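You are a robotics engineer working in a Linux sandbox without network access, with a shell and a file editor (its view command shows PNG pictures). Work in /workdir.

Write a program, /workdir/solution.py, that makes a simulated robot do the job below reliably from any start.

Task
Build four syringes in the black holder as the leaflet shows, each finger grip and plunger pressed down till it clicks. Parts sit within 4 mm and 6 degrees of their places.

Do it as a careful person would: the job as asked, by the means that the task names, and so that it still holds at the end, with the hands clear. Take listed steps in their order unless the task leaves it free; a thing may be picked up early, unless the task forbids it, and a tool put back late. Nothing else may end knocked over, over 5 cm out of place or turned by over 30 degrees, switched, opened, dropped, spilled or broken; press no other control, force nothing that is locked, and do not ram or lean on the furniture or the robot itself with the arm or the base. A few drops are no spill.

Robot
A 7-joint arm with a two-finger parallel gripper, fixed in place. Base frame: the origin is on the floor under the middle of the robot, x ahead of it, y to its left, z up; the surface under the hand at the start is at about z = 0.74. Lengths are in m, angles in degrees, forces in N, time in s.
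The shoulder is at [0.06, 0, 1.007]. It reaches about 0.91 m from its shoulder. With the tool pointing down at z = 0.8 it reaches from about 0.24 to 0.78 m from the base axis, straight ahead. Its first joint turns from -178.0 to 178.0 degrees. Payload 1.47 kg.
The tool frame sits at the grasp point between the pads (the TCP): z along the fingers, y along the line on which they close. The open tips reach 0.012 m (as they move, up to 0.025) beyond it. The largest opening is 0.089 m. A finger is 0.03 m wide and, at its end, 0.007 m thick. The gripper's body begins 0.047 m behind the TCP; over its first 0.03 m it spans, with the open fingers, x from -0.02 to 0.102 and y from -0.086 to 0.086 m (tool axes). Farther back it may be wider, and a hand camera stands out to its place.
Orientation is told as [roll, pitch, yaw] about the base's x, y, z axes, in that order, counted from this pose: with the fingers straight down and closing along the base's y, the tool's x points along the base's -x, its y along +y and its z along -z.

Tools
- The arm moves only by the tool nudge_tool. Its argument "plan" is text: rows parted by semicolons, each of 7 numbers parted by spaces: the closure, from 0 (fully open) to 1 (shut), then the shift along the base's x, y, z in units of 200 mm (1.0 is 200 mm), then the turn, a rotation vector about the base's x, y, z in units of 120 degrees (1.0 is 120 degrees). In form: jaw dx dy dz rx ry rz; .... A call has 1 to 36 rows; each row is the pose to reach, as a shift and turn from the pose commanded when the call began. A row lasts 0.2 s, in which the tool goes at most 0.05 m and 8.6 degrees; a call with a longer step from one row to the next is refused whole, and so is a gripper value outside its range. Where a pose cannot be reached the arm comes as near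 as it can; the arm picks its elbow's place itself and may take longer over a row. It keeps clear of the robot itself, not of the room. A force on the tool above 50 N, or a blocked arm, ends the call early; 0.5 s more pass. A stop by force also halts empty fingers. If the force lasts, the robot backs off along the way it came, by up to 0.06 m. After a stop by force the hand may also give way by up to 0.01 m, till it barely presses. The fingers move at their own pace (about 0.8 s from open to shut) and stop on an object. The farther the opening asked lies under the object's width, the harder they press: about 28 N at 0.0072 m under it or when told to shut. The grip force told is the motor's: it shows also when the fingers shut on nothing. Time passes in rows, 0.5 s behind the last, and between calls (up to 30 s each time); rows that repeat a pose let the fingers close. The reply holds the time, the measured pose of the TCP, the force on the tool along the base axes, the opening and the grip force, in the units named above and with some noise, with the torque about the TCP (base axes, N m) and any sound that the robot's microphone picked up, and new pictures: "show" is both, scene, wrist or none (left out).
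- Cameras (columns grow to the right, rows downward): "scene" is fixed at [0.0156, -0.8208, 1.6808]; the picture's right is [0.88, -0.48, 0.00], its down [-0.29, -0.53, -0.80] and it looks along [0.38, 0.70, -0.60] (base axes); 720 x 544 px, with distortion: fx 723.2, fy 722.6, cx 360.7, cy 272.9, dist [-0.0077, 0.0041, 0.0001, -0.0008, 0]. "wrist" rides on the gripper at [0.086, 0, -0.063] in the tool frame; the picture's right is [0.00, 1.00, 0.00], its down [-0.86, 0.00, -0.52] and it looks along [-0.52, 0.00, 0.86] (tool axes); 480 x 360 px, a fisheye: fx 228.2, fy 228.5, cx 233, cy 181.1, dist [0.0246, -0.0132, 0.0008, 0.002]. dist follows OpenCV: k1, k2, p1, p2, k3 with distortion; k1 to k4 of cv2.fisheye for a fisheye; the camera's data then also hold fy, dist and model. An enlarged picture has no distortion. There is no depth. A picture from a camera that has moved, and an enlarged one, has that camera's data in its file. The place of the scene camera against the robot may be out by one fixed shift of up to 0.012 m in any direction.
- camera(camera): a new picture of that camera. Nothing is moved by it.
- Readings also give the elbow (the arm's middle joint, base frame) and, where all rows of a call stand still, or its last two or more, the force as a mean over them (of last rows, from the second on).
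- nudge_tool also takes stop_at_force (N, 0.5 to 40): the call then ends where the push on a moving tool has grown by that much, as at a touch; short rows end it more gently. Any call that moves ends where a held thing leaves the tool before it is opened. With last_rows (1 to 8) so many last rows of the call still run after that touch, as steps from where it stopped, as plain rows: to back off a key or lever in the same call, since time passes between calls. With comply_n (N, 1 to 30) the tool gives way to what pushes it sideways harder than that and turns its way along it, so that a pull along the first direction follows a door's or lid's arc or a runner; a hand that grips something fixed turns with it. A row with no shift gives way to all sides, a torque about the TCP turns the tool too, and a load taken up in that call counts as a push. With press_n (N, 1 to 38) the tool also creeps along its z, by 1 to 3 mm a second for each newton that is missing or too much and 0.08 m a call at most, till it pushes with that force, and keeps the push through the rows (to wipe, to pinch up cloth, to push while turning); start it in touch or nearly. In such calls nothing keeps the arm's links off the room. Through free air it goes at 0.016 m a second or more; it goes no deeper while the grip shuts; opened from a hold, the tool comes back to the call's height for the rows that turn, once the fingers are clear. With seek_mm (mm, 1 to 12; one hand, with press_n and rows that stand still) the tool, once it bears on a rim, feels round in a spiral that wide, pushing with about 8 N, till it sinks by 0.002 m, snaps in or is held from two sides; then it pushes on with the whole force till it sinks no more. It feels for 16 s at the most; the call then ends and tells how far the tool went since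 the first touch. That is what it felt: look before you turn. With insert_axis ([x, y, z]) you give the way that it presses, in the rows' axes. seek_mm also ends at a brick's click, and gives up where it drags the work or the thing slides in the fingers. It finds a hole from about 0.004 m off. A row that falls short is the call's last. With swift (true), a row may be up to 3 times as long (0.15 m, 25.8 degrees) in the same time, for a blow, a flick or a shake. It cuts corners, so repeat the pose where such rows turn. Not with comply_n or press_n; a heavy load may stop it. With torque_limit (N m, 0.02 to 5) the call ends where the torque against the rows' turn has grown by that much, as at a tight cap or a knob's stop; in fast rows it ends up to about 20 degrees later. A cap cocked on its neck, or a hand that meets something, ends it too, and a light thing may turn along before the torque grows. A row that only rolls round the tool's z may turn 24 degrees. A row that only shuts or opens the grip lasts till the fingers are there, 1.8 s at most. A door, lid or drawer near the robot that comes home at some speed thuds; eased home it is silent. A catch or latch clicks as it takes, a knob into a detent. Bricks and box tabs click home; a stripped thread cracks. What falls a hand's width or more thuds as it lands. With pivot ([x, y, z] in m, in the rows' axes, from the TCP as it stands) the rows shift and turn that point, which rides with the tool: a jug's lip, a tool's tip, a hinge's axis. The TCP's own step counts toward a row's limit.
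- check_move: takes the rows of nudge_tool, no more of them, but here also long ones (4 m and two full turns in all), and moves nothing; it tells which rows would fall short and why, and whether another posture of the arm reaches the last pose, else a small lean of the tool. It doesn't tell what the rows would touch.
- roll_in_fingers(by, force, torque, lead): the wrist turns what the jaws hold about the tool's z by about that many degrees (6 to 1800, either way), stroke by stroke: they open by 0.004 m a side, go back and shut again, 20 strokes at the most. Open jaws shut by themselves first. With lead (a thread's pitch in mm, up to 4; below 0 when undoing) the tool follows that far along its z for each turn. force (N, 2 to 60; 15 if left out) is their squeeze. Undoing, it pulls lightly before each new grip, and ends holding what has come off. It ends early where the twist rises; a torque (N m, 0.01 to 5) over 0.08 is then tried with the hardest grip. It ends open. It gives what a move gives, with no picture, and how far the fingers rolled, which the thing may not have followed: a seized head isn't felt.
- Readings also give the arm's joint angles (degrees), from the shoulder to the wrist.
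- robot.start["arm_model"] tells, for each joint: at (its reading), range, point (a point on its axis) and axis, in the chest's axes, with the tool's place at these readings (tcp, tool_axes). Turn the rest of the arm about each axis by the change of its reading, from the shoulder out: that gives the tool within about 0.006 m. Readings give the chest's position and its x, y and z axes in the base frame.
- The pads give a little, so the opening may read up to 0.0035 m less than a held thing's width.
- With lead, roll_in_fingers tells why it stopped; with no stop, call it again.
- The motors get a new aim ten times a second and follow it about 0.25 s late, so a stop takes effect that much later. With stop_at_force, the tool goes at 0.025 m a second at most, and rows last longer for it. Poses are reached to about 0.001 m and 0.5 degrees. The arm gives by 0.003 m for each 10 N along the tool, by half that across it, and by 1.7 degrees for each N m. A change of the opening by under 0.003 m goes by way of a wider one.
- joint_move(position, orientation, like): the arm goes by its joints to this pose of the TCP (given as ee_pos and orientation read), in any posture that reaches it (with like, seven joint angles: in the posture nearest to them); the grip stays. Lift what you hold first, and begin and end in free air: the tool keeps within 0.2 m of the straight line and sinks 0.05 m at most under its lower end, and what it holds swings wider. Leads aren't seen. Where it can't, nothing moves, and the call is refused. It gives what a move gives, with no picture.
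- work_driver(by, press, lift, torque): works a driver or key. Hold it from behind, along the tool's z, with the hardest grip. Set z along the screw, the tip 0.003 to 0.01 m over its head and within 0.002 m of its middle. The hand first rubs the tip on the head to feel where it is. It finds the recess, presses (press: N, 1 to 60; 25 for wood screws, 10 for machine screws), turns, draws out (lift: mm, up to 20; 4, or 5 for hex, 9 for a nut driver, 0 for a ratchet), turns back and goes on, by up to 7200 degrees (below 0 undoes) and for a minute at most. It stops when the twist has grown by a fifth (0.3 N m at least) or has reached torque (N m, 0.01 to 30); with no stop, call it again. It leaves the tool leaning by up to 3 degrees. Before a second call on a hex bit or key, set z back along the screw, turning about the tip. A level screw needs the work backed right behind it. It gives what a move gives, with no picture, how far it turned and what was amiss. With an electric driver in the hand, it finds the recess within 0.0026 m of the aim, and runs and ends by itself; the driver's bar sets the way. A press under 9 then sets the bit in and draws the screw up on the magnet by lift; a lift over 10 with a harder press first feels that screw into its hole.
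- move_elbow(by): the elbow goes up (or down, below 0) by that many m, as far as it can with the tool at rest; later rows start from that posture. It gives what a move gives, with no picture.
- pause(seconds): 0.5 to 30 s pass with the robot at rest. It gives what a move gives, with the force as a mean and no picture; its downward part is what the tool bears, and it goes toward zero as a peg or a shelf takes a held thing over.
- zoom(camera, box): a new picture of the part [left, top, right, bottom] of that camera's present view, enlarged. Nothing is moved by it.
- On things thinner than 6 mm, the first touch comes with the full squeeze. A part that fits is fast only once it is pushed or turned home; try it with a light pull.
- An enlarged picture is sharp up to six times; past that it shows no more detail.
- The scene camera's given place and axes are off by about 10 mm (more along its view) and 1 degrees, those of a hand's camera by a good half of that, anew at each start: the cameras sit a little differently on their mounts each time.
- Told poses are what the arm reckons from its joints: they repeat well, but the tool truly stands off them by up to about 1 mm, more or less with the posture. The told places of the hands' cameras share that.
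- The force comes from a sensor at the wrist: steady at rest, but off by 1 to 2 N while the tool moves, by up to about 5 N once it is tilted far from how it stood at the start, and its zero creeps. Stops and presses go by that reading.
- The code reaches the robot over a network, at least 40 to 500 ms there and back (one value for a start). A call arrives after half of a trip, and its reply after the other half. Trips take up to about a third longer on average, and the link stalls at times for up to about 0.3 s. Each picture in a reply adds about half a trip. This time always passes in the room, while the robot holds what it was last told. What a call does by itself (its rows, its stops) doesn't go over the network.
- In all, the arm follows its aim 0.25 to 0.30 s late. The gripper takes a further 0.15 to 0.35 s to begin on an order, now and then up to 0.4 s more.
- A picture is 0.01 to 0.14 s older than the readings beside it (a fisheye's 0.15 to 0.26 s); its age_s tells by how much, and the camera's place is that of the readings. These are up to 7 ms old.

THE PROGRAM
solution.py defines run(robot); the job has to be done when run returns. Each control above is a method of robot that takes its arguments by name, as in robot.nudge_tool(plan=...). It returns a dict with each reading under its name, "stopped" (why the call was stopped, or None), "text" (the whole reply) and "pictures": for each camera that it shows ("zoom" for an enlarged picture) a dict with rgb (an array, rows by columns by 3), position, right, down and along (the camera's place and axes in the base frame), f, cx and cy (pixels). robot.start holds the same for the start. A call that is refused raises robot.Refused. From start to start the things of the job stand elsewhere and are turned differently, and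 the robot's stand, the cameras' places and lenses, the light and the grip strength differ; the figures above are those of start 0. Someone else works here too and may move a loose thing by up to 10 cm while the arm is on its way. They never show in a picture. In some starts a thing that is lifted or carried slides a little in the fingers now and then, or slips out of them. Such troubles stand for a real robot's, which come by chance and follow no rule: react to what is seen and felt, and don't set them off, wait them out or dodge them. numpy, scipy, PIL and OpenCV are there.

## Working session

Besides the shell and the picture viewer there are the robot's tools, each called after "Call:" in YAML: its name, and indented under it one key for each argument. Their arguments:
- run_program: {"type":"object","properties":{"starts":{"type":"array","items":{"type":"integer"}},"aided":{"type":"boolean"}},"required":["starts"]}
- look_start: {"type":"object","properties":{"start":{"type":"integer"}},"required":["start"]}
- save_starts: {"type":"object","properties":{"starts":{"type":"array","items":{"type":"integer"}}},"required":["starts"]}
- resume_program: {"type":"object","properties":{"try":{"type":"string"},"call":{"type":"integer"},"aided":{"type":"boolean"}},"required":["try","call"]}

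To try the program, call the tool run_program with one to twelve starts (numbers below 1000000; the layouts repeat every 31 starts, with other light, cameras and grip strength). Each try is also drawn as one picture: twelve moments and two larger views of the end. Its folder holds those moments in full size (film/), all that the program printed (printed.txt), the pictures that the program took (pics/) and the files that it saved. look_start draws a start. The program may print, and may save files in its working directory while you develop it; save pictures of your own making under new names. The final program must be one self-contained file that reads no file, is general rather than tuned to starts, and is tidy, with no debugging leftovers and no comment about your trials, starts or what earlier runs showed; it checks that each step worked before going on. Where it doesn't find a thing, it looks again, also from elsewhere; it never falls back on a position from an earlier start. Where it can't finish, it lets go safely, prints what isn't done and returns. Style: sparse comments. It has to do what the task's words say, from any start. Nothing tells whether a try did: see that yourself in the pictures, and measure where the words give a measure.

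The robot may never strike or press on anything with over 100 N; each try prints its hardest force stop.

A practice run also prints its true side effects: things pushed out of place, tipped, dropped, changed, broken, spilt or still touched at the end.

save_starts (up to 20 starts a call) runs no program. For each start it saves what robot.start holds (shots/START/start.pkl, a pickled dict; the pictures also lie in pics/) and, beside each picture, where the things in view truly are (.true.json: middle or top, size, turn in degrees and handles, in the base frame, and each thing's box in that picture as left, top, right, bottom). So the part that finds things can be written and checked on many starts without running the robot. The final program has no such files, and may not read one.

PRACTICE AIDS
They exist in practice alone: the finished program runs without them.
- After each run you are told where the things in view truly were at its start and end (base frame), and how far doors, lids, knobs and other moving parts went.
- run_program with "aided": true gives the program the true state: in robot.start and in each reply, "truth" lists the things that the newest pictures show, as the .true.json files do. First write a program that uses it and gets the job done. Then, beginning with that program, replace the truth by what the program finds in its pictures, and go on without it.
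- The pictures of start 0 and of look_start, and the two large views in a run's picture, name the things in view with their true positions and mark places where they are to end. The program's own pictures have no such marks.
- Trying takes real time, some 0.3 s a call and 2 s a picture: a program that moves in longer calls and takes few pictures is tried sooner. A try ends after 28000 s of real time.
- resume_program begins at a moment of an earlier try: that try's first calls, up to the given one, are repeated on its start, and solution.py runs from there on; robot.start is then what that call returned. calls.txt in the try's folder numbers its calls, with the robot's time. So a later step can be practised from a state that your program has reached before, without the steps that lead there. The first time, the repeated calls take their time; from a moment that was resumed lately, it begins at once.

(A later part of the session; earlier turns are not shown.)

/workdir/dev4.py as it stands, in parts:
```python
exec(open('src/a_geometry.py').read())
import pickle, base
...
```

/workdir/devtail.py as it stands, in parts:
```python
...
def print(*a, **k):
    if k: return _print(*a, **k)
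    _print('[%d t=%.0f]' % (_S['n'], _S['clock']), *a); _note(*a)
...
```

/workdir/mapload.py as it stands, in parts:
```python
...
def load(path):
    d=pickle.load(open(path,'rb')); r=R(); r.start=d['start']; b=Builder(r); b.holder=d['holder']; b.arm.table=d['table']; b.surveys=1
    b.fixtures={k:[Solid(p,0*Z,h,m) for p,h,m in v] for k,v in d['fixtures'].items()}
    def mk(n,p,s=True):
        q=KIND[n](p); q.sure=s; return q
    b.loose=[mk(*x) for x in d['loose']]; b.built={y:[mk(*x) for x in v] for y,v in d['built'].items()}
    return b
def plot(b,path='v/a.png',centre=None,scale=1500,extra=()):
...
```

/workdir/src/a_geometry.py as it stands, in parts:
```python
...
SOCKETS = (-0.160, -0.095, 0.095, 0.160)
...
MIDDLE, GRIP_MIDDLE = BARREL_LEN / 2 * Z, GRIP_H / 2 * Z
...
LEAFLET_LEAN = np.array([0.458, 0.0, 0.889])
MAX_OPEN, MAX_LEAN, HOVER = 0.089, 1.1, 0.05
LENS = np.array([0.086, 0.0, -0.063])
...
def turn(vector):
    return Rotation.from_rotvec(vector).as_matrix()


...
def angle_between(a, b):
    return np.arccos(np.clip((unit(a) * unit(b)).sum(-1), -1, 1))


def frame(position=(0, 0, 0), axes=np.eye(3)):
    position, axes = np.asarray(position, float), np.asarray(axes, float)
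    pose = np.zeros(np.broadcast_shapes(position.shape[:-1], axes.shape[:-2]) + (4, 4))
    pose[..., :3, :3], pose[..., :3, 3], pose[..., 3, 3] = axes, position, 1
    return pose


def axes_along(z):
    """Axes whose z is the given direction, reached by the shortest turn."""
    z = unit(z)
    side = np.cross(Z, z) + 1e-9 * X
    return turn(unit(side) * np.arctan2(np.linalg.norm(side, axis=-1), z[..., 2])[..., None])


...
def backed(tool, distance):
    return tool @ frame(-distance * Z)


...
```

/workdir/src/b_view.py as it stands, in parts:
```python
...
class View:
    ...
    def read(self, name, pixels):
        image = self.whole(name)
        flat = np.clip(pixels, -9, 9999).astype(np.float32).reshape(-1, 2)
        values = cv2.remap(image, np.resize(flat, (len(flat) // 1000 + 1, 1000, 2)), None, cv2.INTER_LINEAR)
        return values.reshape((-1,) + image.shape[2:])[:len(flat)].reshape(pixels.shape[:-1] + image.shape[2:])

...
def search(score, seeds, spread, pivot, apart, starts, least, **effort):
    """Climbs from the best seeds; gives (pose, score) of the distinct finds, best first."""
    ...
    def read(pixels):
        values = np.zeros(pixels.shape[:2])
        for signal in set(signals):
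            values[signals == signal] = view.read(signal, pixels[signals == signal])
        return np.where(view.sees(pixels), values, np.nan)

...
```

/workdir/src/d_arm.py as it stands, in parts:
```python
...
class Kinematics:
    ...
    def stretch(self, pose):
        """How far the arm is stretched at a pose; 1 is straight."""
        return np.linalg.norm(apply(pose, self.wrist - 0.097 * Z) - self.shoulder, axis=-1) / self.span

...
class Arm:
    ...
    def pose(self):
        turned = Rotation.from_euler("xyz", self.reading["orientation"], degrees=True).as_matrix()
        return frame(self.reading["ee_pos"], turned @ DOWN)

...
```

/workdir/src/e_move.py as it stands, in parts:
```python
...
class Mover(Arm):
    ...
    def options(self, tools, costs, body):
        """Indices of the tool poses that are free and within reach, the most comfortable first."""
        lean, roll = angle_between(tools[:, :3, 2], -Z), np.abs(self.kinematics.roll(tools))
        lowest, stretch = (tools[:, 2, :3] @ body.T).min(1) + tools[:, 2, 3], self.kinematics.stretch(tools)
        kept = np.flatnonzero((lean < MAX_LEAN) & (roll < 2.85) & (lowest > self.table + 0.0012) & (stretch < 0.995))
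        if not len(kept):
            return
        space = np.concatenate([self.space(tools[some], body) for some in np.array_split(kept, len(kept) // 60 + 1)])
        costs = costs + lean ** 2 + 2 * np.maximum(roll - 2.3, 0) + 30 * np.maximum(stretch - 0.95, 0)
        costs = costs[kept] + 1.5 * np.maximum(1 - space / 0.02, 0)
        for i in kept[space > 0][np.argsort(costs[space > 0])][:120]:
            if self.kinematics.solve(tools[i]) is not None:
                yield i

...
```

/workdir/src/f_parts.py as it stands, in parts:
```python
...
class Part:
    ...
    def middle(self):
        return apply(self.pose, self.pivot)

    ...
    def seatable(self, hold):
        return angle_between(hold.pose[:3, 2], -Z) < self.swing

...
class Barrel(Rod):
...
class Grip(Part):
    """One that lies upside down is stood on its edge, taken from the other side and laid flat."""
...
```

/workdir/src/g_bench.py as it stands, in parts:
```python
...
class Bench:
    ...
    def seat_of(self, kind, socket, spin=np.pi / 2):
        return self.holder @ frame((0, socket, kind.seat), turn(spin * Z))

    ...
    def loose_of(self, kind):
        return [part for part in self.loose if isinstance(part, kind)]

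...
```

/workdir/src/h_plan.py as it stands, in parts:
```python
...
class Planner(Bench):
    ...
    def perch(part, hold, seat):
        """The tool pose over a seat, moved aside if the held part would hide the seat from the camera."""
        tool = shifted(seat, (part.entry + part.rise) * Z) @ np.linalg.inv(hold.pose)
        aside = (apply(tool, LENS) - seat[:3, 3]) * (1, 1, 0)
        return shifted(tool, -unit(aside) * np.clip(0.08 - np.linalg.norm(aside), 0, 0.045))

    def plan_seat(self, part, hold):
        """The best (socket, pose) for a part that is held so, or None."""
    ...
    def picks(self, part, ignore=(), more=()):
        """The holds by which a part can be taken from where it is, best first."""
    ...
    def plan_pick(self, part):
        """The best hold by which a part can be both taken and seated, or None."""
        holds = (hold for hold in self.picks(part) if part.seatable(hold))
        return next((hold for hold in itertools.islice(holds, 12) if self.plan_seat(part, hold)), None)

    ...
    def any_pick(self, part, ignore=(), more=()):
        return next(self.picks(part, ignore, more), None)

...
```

```bash
cd /workdir && ls maps; cat dev63.py | head -60; cat > dev71.py <<'EOF'
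exec(open('mapload.py').read())
b=load('maps/m21.pkl')
for p in b.loose: print(p.name,p.middle.round(3),p.pose[:3,2].round(2))
far=max(b.loose_of(Barrel),key=lambda p:p.middle[0])
plot(b,'v/a.png',centre=far.middle[:2]+(-0.05,0),scale=1400,extra=[(far.points,(0,0,255))])
print(b.holder.round(3), b.fixtures.keys())
EOF
python3 dev71.py; python3 - <<'EOF'
import json,glob,numpy as np,cv2
best=[]
for f in glob.glob('/workdir/runs/046_start331/pics/*.json'):
    d=json.load(open(f))
    if 'position' not in d: continue
    v=np.array([0.887,-0.272,0.753])-d['position']; A=np.array([d['right'],d['down'],d['along']]); c=A@v
    if 'zoom' in f:
        u=c[:2]/c[2]*d['f']+(d['cx'],d['cy'])
        if c[2]>0 and (u>100).all() and (u<380).all(): best.append((np.linalg.norm(v),f,d['f']))
best.sort(); print(best[:8])
ims=[cv2.imread(f[:-4]+'png') for _,f,_ in best[:6]]
cv2.imwrite('/workdir/v/b.png',np.vstack([np.hstack(ims[:3]),np.hstack(ims[3:6])]))
EOF
```

```text
m0.pkl
m10.pkl
m11.pkl
m13.pkl
m14.pkl
m2.pkl
m21.pkl
m4.pkl
m5.pkl
m6.pkl
m7.pkl
m8.pkl
m9.pkl
__name__='x'
exec(open('/workdir/dev52.py').read())
b=load('maps/m21.pkl'); k=b.arm.kinematics
p=max(b.loose_of(Barrel),key=lambda p:p.middle[0]); b.loose=[p]
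P=p.pose.copy(); n=unit(np.cross(P[:3,2],Z)); n*=-np.sign(n[0])
print(np.linalg.inv(b.fixtures['stand'][0].inverse).round(3))
for yaw in (0,-10,10,-20,20):
  out=[]
  for d in (0,0.005,0.01,0.015,0.02,0.03,0.04,0.05,0.06):
    p.pose=twisted(P,np.array([*(d*n),0,0,np.radians(yaw)]),MIDDLE); b.mind([p])
    h=b.any_pick(p); b.mind([p])
    out.append('%.0f:%s(%.0f)'%(d*1000,'-' if h is None else 'w%.0f'%(h.width*1000),1000*room(b.arm.solids,p.points).min()))
  print(yaw,' '.join(out))
p.pose=P
plot(b,centre=(0.8,-0.3),scale=1600)
barrel [ 0.601 -0.401  0.752] [-0.82 -0.57  0.05]
barrel [ 0.45  -0.45   0.759] [-0.29  0.96 -0.01]
barrel [ 0.689 -0.196  0.793] [ 0. -0.  1.]
finger grip [ 0.468 -0.322  0.745] [0. 0. 1.]
finger grip [ 0.524 -0.241  0.743] [0. 0. 1.]
finger grip [ 0.598 -0.455  0.745] [0. 0. 1.]
finger grip [ 0.252 -0.382  0.745] [0. 0. 1.]
plunger [ 0.207 -0.66   0.805] [0. 0. 1.]
plunger [ 0.256 -0.52   0.805] [0. 0. 1.]
plunger [ 0.239 -0.571  0.805] [0. 0. 1.]
plunger [ 0.223 -0.614  0.805] [0. 0. 1.]
barrel [ 0.888 -0.271  0.752] [ 0.15 -0.99  0.05]
[[ 0.707  0.708  0.     0.493]
 [-0.708  0.707  0.    -0.409]
 [ 0.     0.     1.     0.74 ]
 [ 0.     0.     0.     1.   ]] dict_keys(['walls', 'leaflet', 'holder', 'stand', 'cases', 'rack'])
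[(np.float64(0.34438591724982015), '/workdir/runs/046_start331/pics/654_zoom.json', 1079.8), (np.float64(0.34509214711436137), '/workdir/runs/046_start331/pics/651_zoom.json', 1066.4), (np.float64(0.35254232370028993), '/workdir/runs/046_start331/pics/342_zoom.json', 964.6), (np.float64(0.35368972277972677), '/workdir/runs/046_start331/pics/493_zoom.json', 956.1), (np.float64(0.3537055555119258), '/workdir/runs/046_start331/pics/489_zoom.json', 951.8), (np.float64(0.3539028680301983), '/workdir/runs/046_start331/pics/365_zoom.json', 964.6), (np.float64(0.35395091467603246), '/workdir/runs/046_start331/pics/475_zoom.json', 964.6), (np.float64(0.35401348844359026), '/workdir/runs/046_start331/pics/346_zoom.json', 1086.6)]
```

View /workdir/v/a.png

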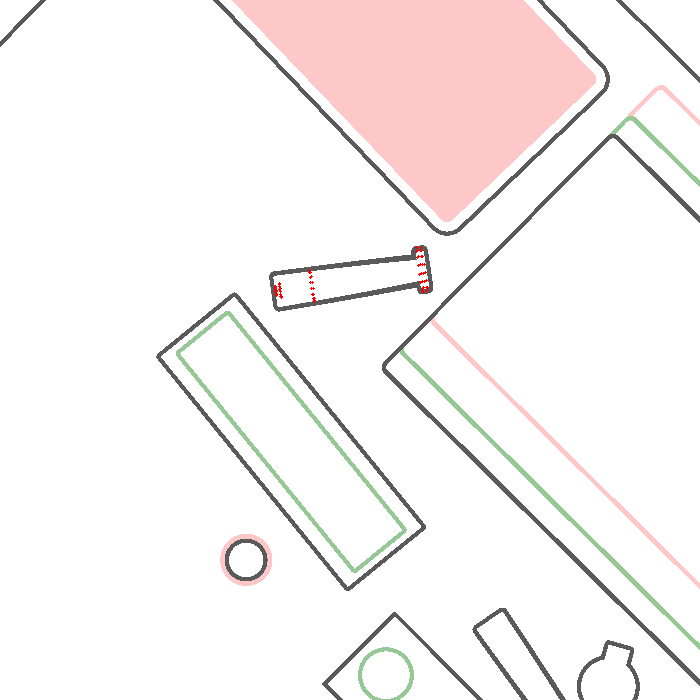

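View /workdir/v/b.png

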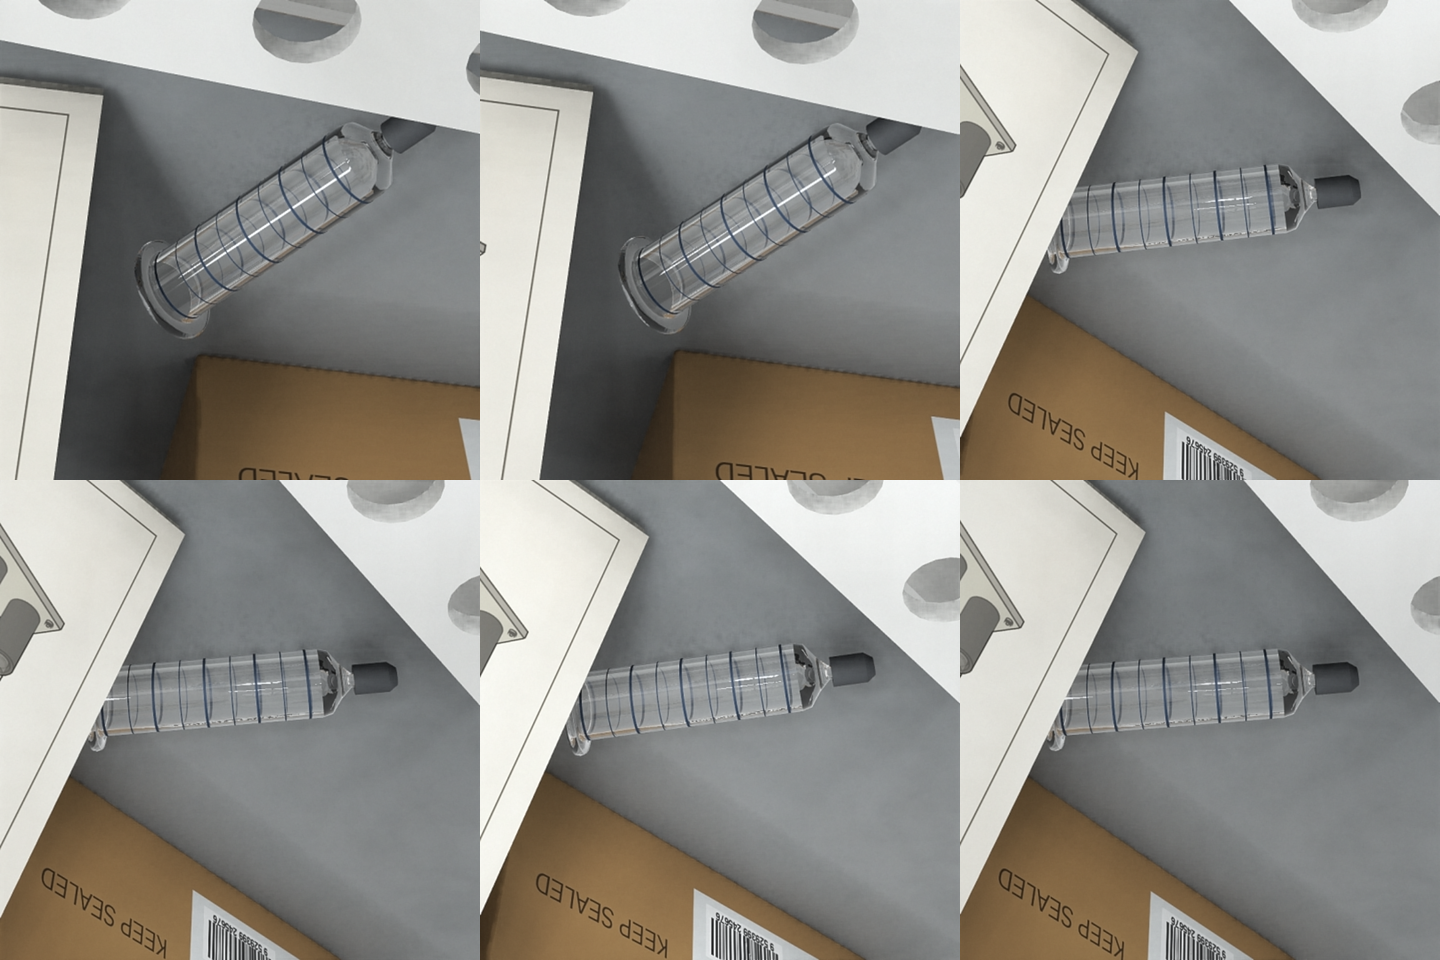

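```bash
cd /workdir && cat > dev72.py <<'EOF'
exec(open('mapload.py').read())
import sys
def row(b,p):
    k=b.arm.kinematics; h=b.plan_pick(p); how='direct'
    if h is None: h=b.any_pick(p); how='aside'
    if h is None: return 'none'
    t=p.pose@np.linalg.inv(h.pose); s='%s swing %3.0f lean %2.0f str %.2f hover %.2f'%(how,np.degrees(angle_between(h.pose[:3,2],-Z)),np.degrees(angle_between(t[:3,2],-Z)),k.stretch(t),k.stretch(backed(t,HOVER)))
    if how=='direct':
        y,seat=b.plan_seat(p,h); s+=' seat %.2f perch %.2f'%(k.stretch(seat@np.linalg.inv(h.pose)),k.stretch(b.perch(p,h,seat)))
    return s
b=load('maps/m0.pkl'); print(b.holder[:3,3])
for hx in (0.538,0.588):
  sh=frame((hx-b.holder[0,3],0.008-b.holder[1,3],0)); b.holder=sh@b.holder
  for v in b.fixtures.values():
    for s in v: s.inverse=s.inverse@np.linalg.inv(sh)
  for x in (0.36,0.42,0.48):
    for az in (180,150,120):
        p=Barrel(frame((x,0.05,b.arm.table+0.0135),axes_along((np.cos(np.radians(az)),np.sin(np.radians(az)),0.05)))@frame(-MIDDLE)); p.sure=True; b.loose=[p]
        print(hx,'barrel',x,az,row(b,p))
p=Barrel(frame((0.553,0.068,0.759),axes_along((-1,0,-0.03)))@frame(-MIDDLE)); p.sure=True; b.loose=[p]; print('L18',row(b,p))
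for y in SOCKETS:
    q=Barrel(b.seat_of(Barrel,y)); q.sure=True; b.built[y]=[q]
for x in (0.265,0.29,0.32,0.35):
    p=Grip(frame((x,-0.05,b.arm.table),turn(0.6*Z))); p.sure=True; b.loose=[p]; print('grip',x,row(b,p))
EOF
python3 dev72.py > o1.txt; python3 - <<'EOF'
f='/workdir/src/e_move.py'; s=open(f).read()
old="        costs = costs + lean ** 2 + 2 * np.maximum(roll - 2.3, 0) + 30 * np.maximum(stretch - 0.95, 0)\n"
new=("        strain = np.abs(stretch - np.clip(stretch, 0.39, 0.95))\n"
     "        costs = costs + lean ** 2 + 2 * np.maximum(roll - 2.3, 0) + 30 * strain\n")
assert old in s; open(f,'w').write(s.replace(old,new))
EOF
python3 dev72.py > o2.txt; paste o1.txt o2.txt | column -t -s$'\t'
```

```text
bash: column: command not found
```

```bash
cd /workdir && paste -d'\n' o1.txt o2.txt | awk 'NR%2{a=$0;next}{ if(a==$0) print "same  " a; else {print "OLD   " a; print "  NEW " $0}}'
```

```text
same  [0.53867114 0.05927593 0.74007871]
same  0.538 barrel 0.36 180 aside swing  90 lean  3 str 0.37 hover 0.38
OLD   0.538 barrel 0.36 150 direct swing  60 lean 31 str 0.37 hover 0.38 seat 0.90 perch 0.91
  NEW 0.538 barrel 0.36 150 direct swing  60 lean 31 str 0.37 hover 0.38 seat 0.90 perch 0.90
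OLD   0.538 barrel 0.36 120 direct swing  45 lean 42 str 0.43 hover 0.45 seat 0.85 perch 0.87
  NEW 0.538 barrel 0.36 120 direct swing  45 lean 42 str 0.43 hover 0.45 seat 0.91 perch 0.93
OLD   0.538 barrel 0.42 180 direct swing  60 lean 27 str 0.28 hover 0.25 seat 0.89 perch 0.90
  NEW 0.538 barrel 0.42 180 direct swing  60 lean 31 str 0.31 hover 0.29 seat 0.80 perch 0.80
OLD   0.538 barrel 0.42 150 direct swing  45 lean 42 str 0.33 hover 0.31 seat 0.85 perch 0.87
  NEW 0.538 barrel 0.42 150 direct swing  60 lean 31 str 0.43 hover 0.43 seat 0.90 perch 0.90
OLD   0.538 barrel 0.42 120 direct swing  45 lean 42 str 0.49 hover 0.50 seat 0.89 perch 0.91
  NEW 0.538 barrel 0.42 120 direct swing  45 lean 42 str 0.49 hover 0.50 seat 0.85 perch 0.87
OLD   0.538 barrel 0.48 180 direct swing  60 lean 27 str 0.36 hover 0.33 seat 0.90 perch 0.90
  NEW 0.538 barrel 0.48 180 direct swing  60 lean 31 str 0.39 hover 0.37 seat 0.90 perch 0.90
OLD   0.538 barrel 0.48 150 direct swing  45 lean 42 str 0.39 hover 0.37 seat 0.89 perch 0.91
  NEW 0.538 barrel 0.48 150 direct swing  45 lean 42 str 0.39 hover 0.37 seat 0.92 perch 0.94
OLD   0.538 barrel 0.48 120 direct swing  45 lean 42 str 0.55 hover 0.56 seat 0.89 perch 0.91
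  NEW 0.538 barrel 0.48 120 direct swing  45 lean 42 str 0.55 hover 0.56 seat 0.90 perch 0.91
same  0.588 barrel 0.36 180 aside swing  90 lean  3 str 0.37 hover 0.38
OLD   0.588 barrel 0.36 150 direct swing  60 lean 31 str 0.37 hover 0.38 seat 0.91 perch 0.92
  NEW 0.588 barrel 0.36 150 direct swing  60 lean 31 str 0.37 hover 0.38 seat 0.92 perch 0.93
OLD   0.588 barrel 0.36 120 direct swing  45 lean 42 str 0.43 hover 0.45 seat 0.87 perch 0.89
  NEW 0.588 barrel 0.36 120 direct swing  45 lean 42 str 0.43 hover 0.45 seat 0.92 perch 0.94
OLD   0.588 barrel 0.42 180 direct swing  60 lean 27 str 0.28 hover 0.25 seat 0.67 perch 0.68
  NEW 0.588 barrel 0.42 180 direct swing  60 lean 31 str 0.31 hover 0.29 seat 0.84 perch 0.84
OLD   0.588 barrel 0.42 150 direct swing  45 lean 42 str 0.33 hover 0.31 seat 0.92 perch 0.94
  NEW 0.588 barrel 0.42 150 direct swing  60 lean 31 str 0.43 hover 0.43 seat 0.85 perch 0.86
OLD   0.588 barrel 0.42 120 direct swing  45 lean 42 str 0.49 hover 0.50 seat 0.93 perch 0.95
  NEW 0.588 barrel 0.42 120 direct swing  45 lean 42 str 0.49 hover 0.50 seat 0.92 perch 0.94
OLD   0.588 barrel 0.48 180 direct swing  60 lean 27 str 0.36 hover 0.33 seat 0.90 perch 0.91
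  NEW 0.588 barrel 0.48 180 direct swing  60 lean 31 str 0.39 hover 0.37 seat 0.91 perch 0.92
same  0.588 barrel 0.48 150 direct swing  45 lean 42 str 0.39 hover 0.37 seat 0.92 perch 0.94
same  0.588 barrel 0.48 120 direct swing  45 lean 42 str 0.55 hover 0.56 seat 0.92 perch 0.94
OLD   L18 direct swing  45 lean 47 str 0.38 hover 0.32 seat 0.92 perch 0.94
  NEW L18 direct swing  60 lean 32 str 0.44 hover 0.40 seat 0.83 perch 0.84
OLD   grip 0.265 direct swing   0 lean  0 str 0.29 hover 0.30 seat 0.76 perch 0.79
  NEW grip 0.265 direct swing  14 lean 14 str 0.37 hover 0.39 seat 0.73 perch 0.76
OLD   grip 0.29 direct swing   0 lean  0 str 0.33 hover 0.34 seat 0.79 perch 0.81
  NEW grip 0.29 direct swing  14 lean 14 str 0.41 hover 0.43 seat 0.73 perch 0.76
OLD   grip 0.32 direct swing   0 lean  0 str 0.37 hover 0.38 seat 0.79 perch 0.81
  NEW grip 0.32 direct swing  14 lean 14 str 0.41 hover 0.43 seat 0.73 perch 0.76
OLD   grip 0.35 direct swing   0 lean  0 str 0.41 hover 0.42 seat 0.76 perch 0.79
  NEW grip 0.35 direct swing   0 lean  0 str 0.41 hover 0.42 seat 0.77 perch 0.79
```

```bash
cd /workdir && python3 - <<'EOF'
import glob,re,collections
c=collections.defaultdict(collections.Counter)
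for f in sorted(glob.glob('runs/0[2-4]*/calls.log')):
    if f.split('/')[1][:3] not in ('021','026','027','028','043','047'): continue
    L=[l for l in open(f) if l.startswith('##')]
    idx=[i for i,l in enumerate(L) if 'PICKED' in l]+[len(L)]
    for a,b in zip(idx,idx[1:]):
        m=re.search(r'PICKED (.*?) swing (-?[\d.]+)',L[a]); key=(m[1],round(float(m[2])))
        seg=L[a:b]; end=next((i for i,l in enumerate(seg) if 'CONFIRM' in l or 'ASIDE' in l),len(seg)); seg=seg[:end+1]
        c[key]['n']+=1
        for w in ('left the tool','Setback','seek','ASIDE','clicked True','CORRECTED'):
            c[key][w]+=any(w in l for l in seg)
for k in sorted(c): print(k,dict(c[k]))
EOF
```

```text
('barrel', -90) {'n': 8, 'left the tool': 0, 'Setback': 0, 'seek': 0, 'ASIDE': 8, 'clicked True': 0, 'CORRECTED': 0}
('barrel', -60) {'n': 4, 'left the tool': 0, 'Setback': 0, 'seek': 0, 'ASIDE': 0, 'clicked True': 0, 'CORRECTED': 0}
('barrel', -15) {'n': 22, 'left the tool': 0, 'Setback': 0, 'seek': 0, 'ASIDE': 0, 'clicked True': 0, 'CORRECTED': 0}
('barrel', 0) {'n': 120, 'left the tool': 0, 'Setback': 0, 'seek': 0, 'ASIDE': 0, 'clicked True': 0, 'CORRECTED': 0}
('barrel', 15) {'n': 1, 'left the tool': 0, 'Setback': 0, 'seek': 0, 'ASIDE': 0, 'clicked True': 0, 'CORRECTED': 0}
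('barrel', 30) {'n': 12, 'left the tool': 0, 'Setback': 0, 'seek': 0, 'ASIDE': 0, 'clicked True': 0, 'CORRECTED': 0}
('barrel', 45) {'n': 23, 'left the tool': 0, 'Setback': 0, 'seek': 0, 'ASIDE': 0, 'clicked True': 0, 'CORRECTED': 0}
('barrel', 60) {'n': 13, 'left the tool': 0, 'Setback': 1, 'seek': 0, 'ASIDE': 0, 'clicked True': 0, 'CORRECTED': 0}
('barrel', 75) {'n': 1, 'left the tool': 0, 'Setback': 0, 'seek': 0, 'ASIDE': 1, 'clicked True': 0, 'CORRECTED': 0}
('barrel', 90) {'n': 2, 'left the tool': 0, 'Setback': 0, 'seek': 0, 'ASIDE': 2, 'clicked True': 0, 'CORRECTED': 0}
('finger grip', -28) {'n': 3, 'left the tool': 0, 'Setback': 0, 'seek': 0, 'ASIDE': 1, 'clicked True': 2, 'CORRECTED': 0}
('finger grip', -14) {'n': 6, 'left the tool': 1, 'Setback': 1, 'seek': 0, 'ASIDE': 0, 'clicked True': 5, 'CORRECTED': 0}
('finger grip', 0) {'n': 198, 'left the tool': 0, 'Setback': 2, 'seek': 31, 'ASIDE': 2, 'clicked True': 193, 'CORRECTED': 0}
('finger grip', 14) {'n': 7, 'left the tool': 0, 'Setback': 0, 'seek': 1, 'ASIDE': 0, 'clicked True': 7, 'CORRECTED': 0}
('plunger', -15) {'n': 41, 'left the tool': 0, 'Setback': 0, 'seek': 0, 'ASIDE': 0, 'clicked True': 41, 'CORRECTED': 0}
('plunger', 0) {'n': 142, 'left the tool': 0, 'Setback': 0, 'seek': 0, 'ASIDE': 0, 'clicked True': 142, 'CORRECTED': 0}
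('plunger', 15) {'n': 11, 'left the tool': 0, 'Setback': 0, 'seek': 0, 'ASIDE': 0, 'clicked True': 11, 'CORRECTED': 0}
('plunger', 30) {'n': 1, 'left the tool': 0, 'Setback': 0, 'seek': 0, 'ASIDE': 0, 'clicked True': 1, 'CORRECTED': 0}
```

```bash
cd /workdir && python3 - <<'EOF'
def sub(f,old,new):
    f='/workdir/src/'+f; s=open(f).read(); assert old in s,(f,old); open(f,'w').write(s.replace(old,new))
sub('e_move.py','np.clip(stretch, 0.39, 0.95)','np.clip(stretch, FOLDED, 0.95)')
sub('a_geometry.py','MAX_OPEN, MAX_LEAN, HOVER = 0.089, 1.1, 0.05','MAX_OPEN, MAX_LEAN, HOVER, FOLDED = 0.089, 1.1, 0.05, 0.37')
sub('h_plan.py','''        """The best hold by which a part can be both taken and seated, or None."""
        holds = (hold for hold in self.picks(part) if part.seatable(hold))
''','''        """The best hold by which a part can be both taken and seated, without folding the arm tight; or None."""
        holds = (hold for hold in self.picks(part) if part.seatable(hold)
                 and self.arm.kinematics.stretch(backed(part.pose @ np.linalg.inv(hold.pose), HOVER)) > FOLDED)
''')
EOF
python3 dev72.py > o2.txt; paste -d'\n' o1.txt o2.txt | sed 's/ seat.*//' | awk 'NR%2{a=$0;next}{ if(a==$0) print "same  " a; else {print "OLD   " a; print "  NEW " $0}}'; sh mk.sh
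```

```text
same  [0.53867114 0.05927593 0.74007871]
same  0.538 barrel 0.36 180 aside swing  90 lean  3 str 0.37 hover 0.38
same  0.538 barrel 0.36 150 direct swing  60 lean 31 str 0.37 hover 0.38
same  0.538 barrel 0.36 120 direct swing  45 lean 42 str 0.43 hover 0.45
OLD   0.538 barrel 0.42 180 direct swing  60 lean 27 str 0.28 hover 0.25
  NEW 0.538 barrel 0.42 180 aside swing  90 lean  3 str 0.45 hover 0.46
OLD   0.538 barrel 0.42 150 direct swing  45 lean 42 str 0.33 hover 0.31
  NEW 0.538 barrel 0.42 150 direct swing  60 lean 31 str 0.43 hover 0.43
same  0.538 barrel 0.42 120 direct swing  45 lean 42 str 0.49 hover 0.50
OLD   0.538 barrel 0.48 180 direct swing  60 lean 27 str 0.36 hover 0.33
  NEW 0.538 barrel 0.48 180 direct swing  60 lean 31 str 0.41 hover 0.39
same  0.538 barrel 0.48 150 direct swing  45 lean 42 str 0.39 hover 0.37
same  0.538 barrel 0.48 120 direct swing  45 lean 42 str 0.55 hover 0.56
same  0.588 barrel 0.36 180 aside swing  90 lean  3 str 0.37 hover 0.38
same  0.588 barrel 0.36 150 direct swing  60 lean 31 str 0.37 hover 0.38
same  0.588 barrel 0.36 120 direct swing  45 lean 42 str 0.43 hover 0.45
OLD   0.588 barrel 0.42 180 direct swing  60 lean 27 str 0.28 hover 0.25
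  NEW 0.588 barrel 0.42 180 aside swing  90 lean  3 str 0.45 hover 0.46
OLD   0.588 barrel 0.42 150 direct swing  45 lean 42 str 0.33 hover 0.31
  NEW 0.588 barrel 0.42 150 direct swing  60 lean 31 str 0.43 hover 0.43
same  0.588 barrel 0.42 120 direct swing  45 lean 42 str 0.49 hover 0.50
OLD   0.588 barrel 0.48 180 direct swing  60 lean 27 str 0.36 hover 0.33
  NEW 0.588 barrel 0.48 180 direct swing  60 lean 31 str 0.41 hover 0.39
same  0.588 barrel 0.48 150 direct swing  45 lean 42 str 0.39 hover 0.37
same  0.588 barrel 0.48 120 direct swing  45 lean 42 str 0.55 hover 0.56
OLD   L18 direct swing  45 lean 47 str 0.38 hover 0.32
  NEW L18 direct swing  60 lean 32 str 0.44 hover 0.40
OLD   grip 0.265 direct swing   0 lean  0 str 0.29 hover 0.30
  NEW grip 0.265 direct swing  14 lean 14 str 0.37 hover 0.39
OLD   grip 0.29 direct swing   0 lean  0 str 0.33 hover 0.34
  NEW grip 0.29 direct swing  14 lean 14 str 0.37 hover 0.39
same  grip 0.32 direct swing   0 lean  0 str 0.37 hover 0.38
same  grip 0.35 direct swing   0 lean  0 str 0.41 hover 0.42
```

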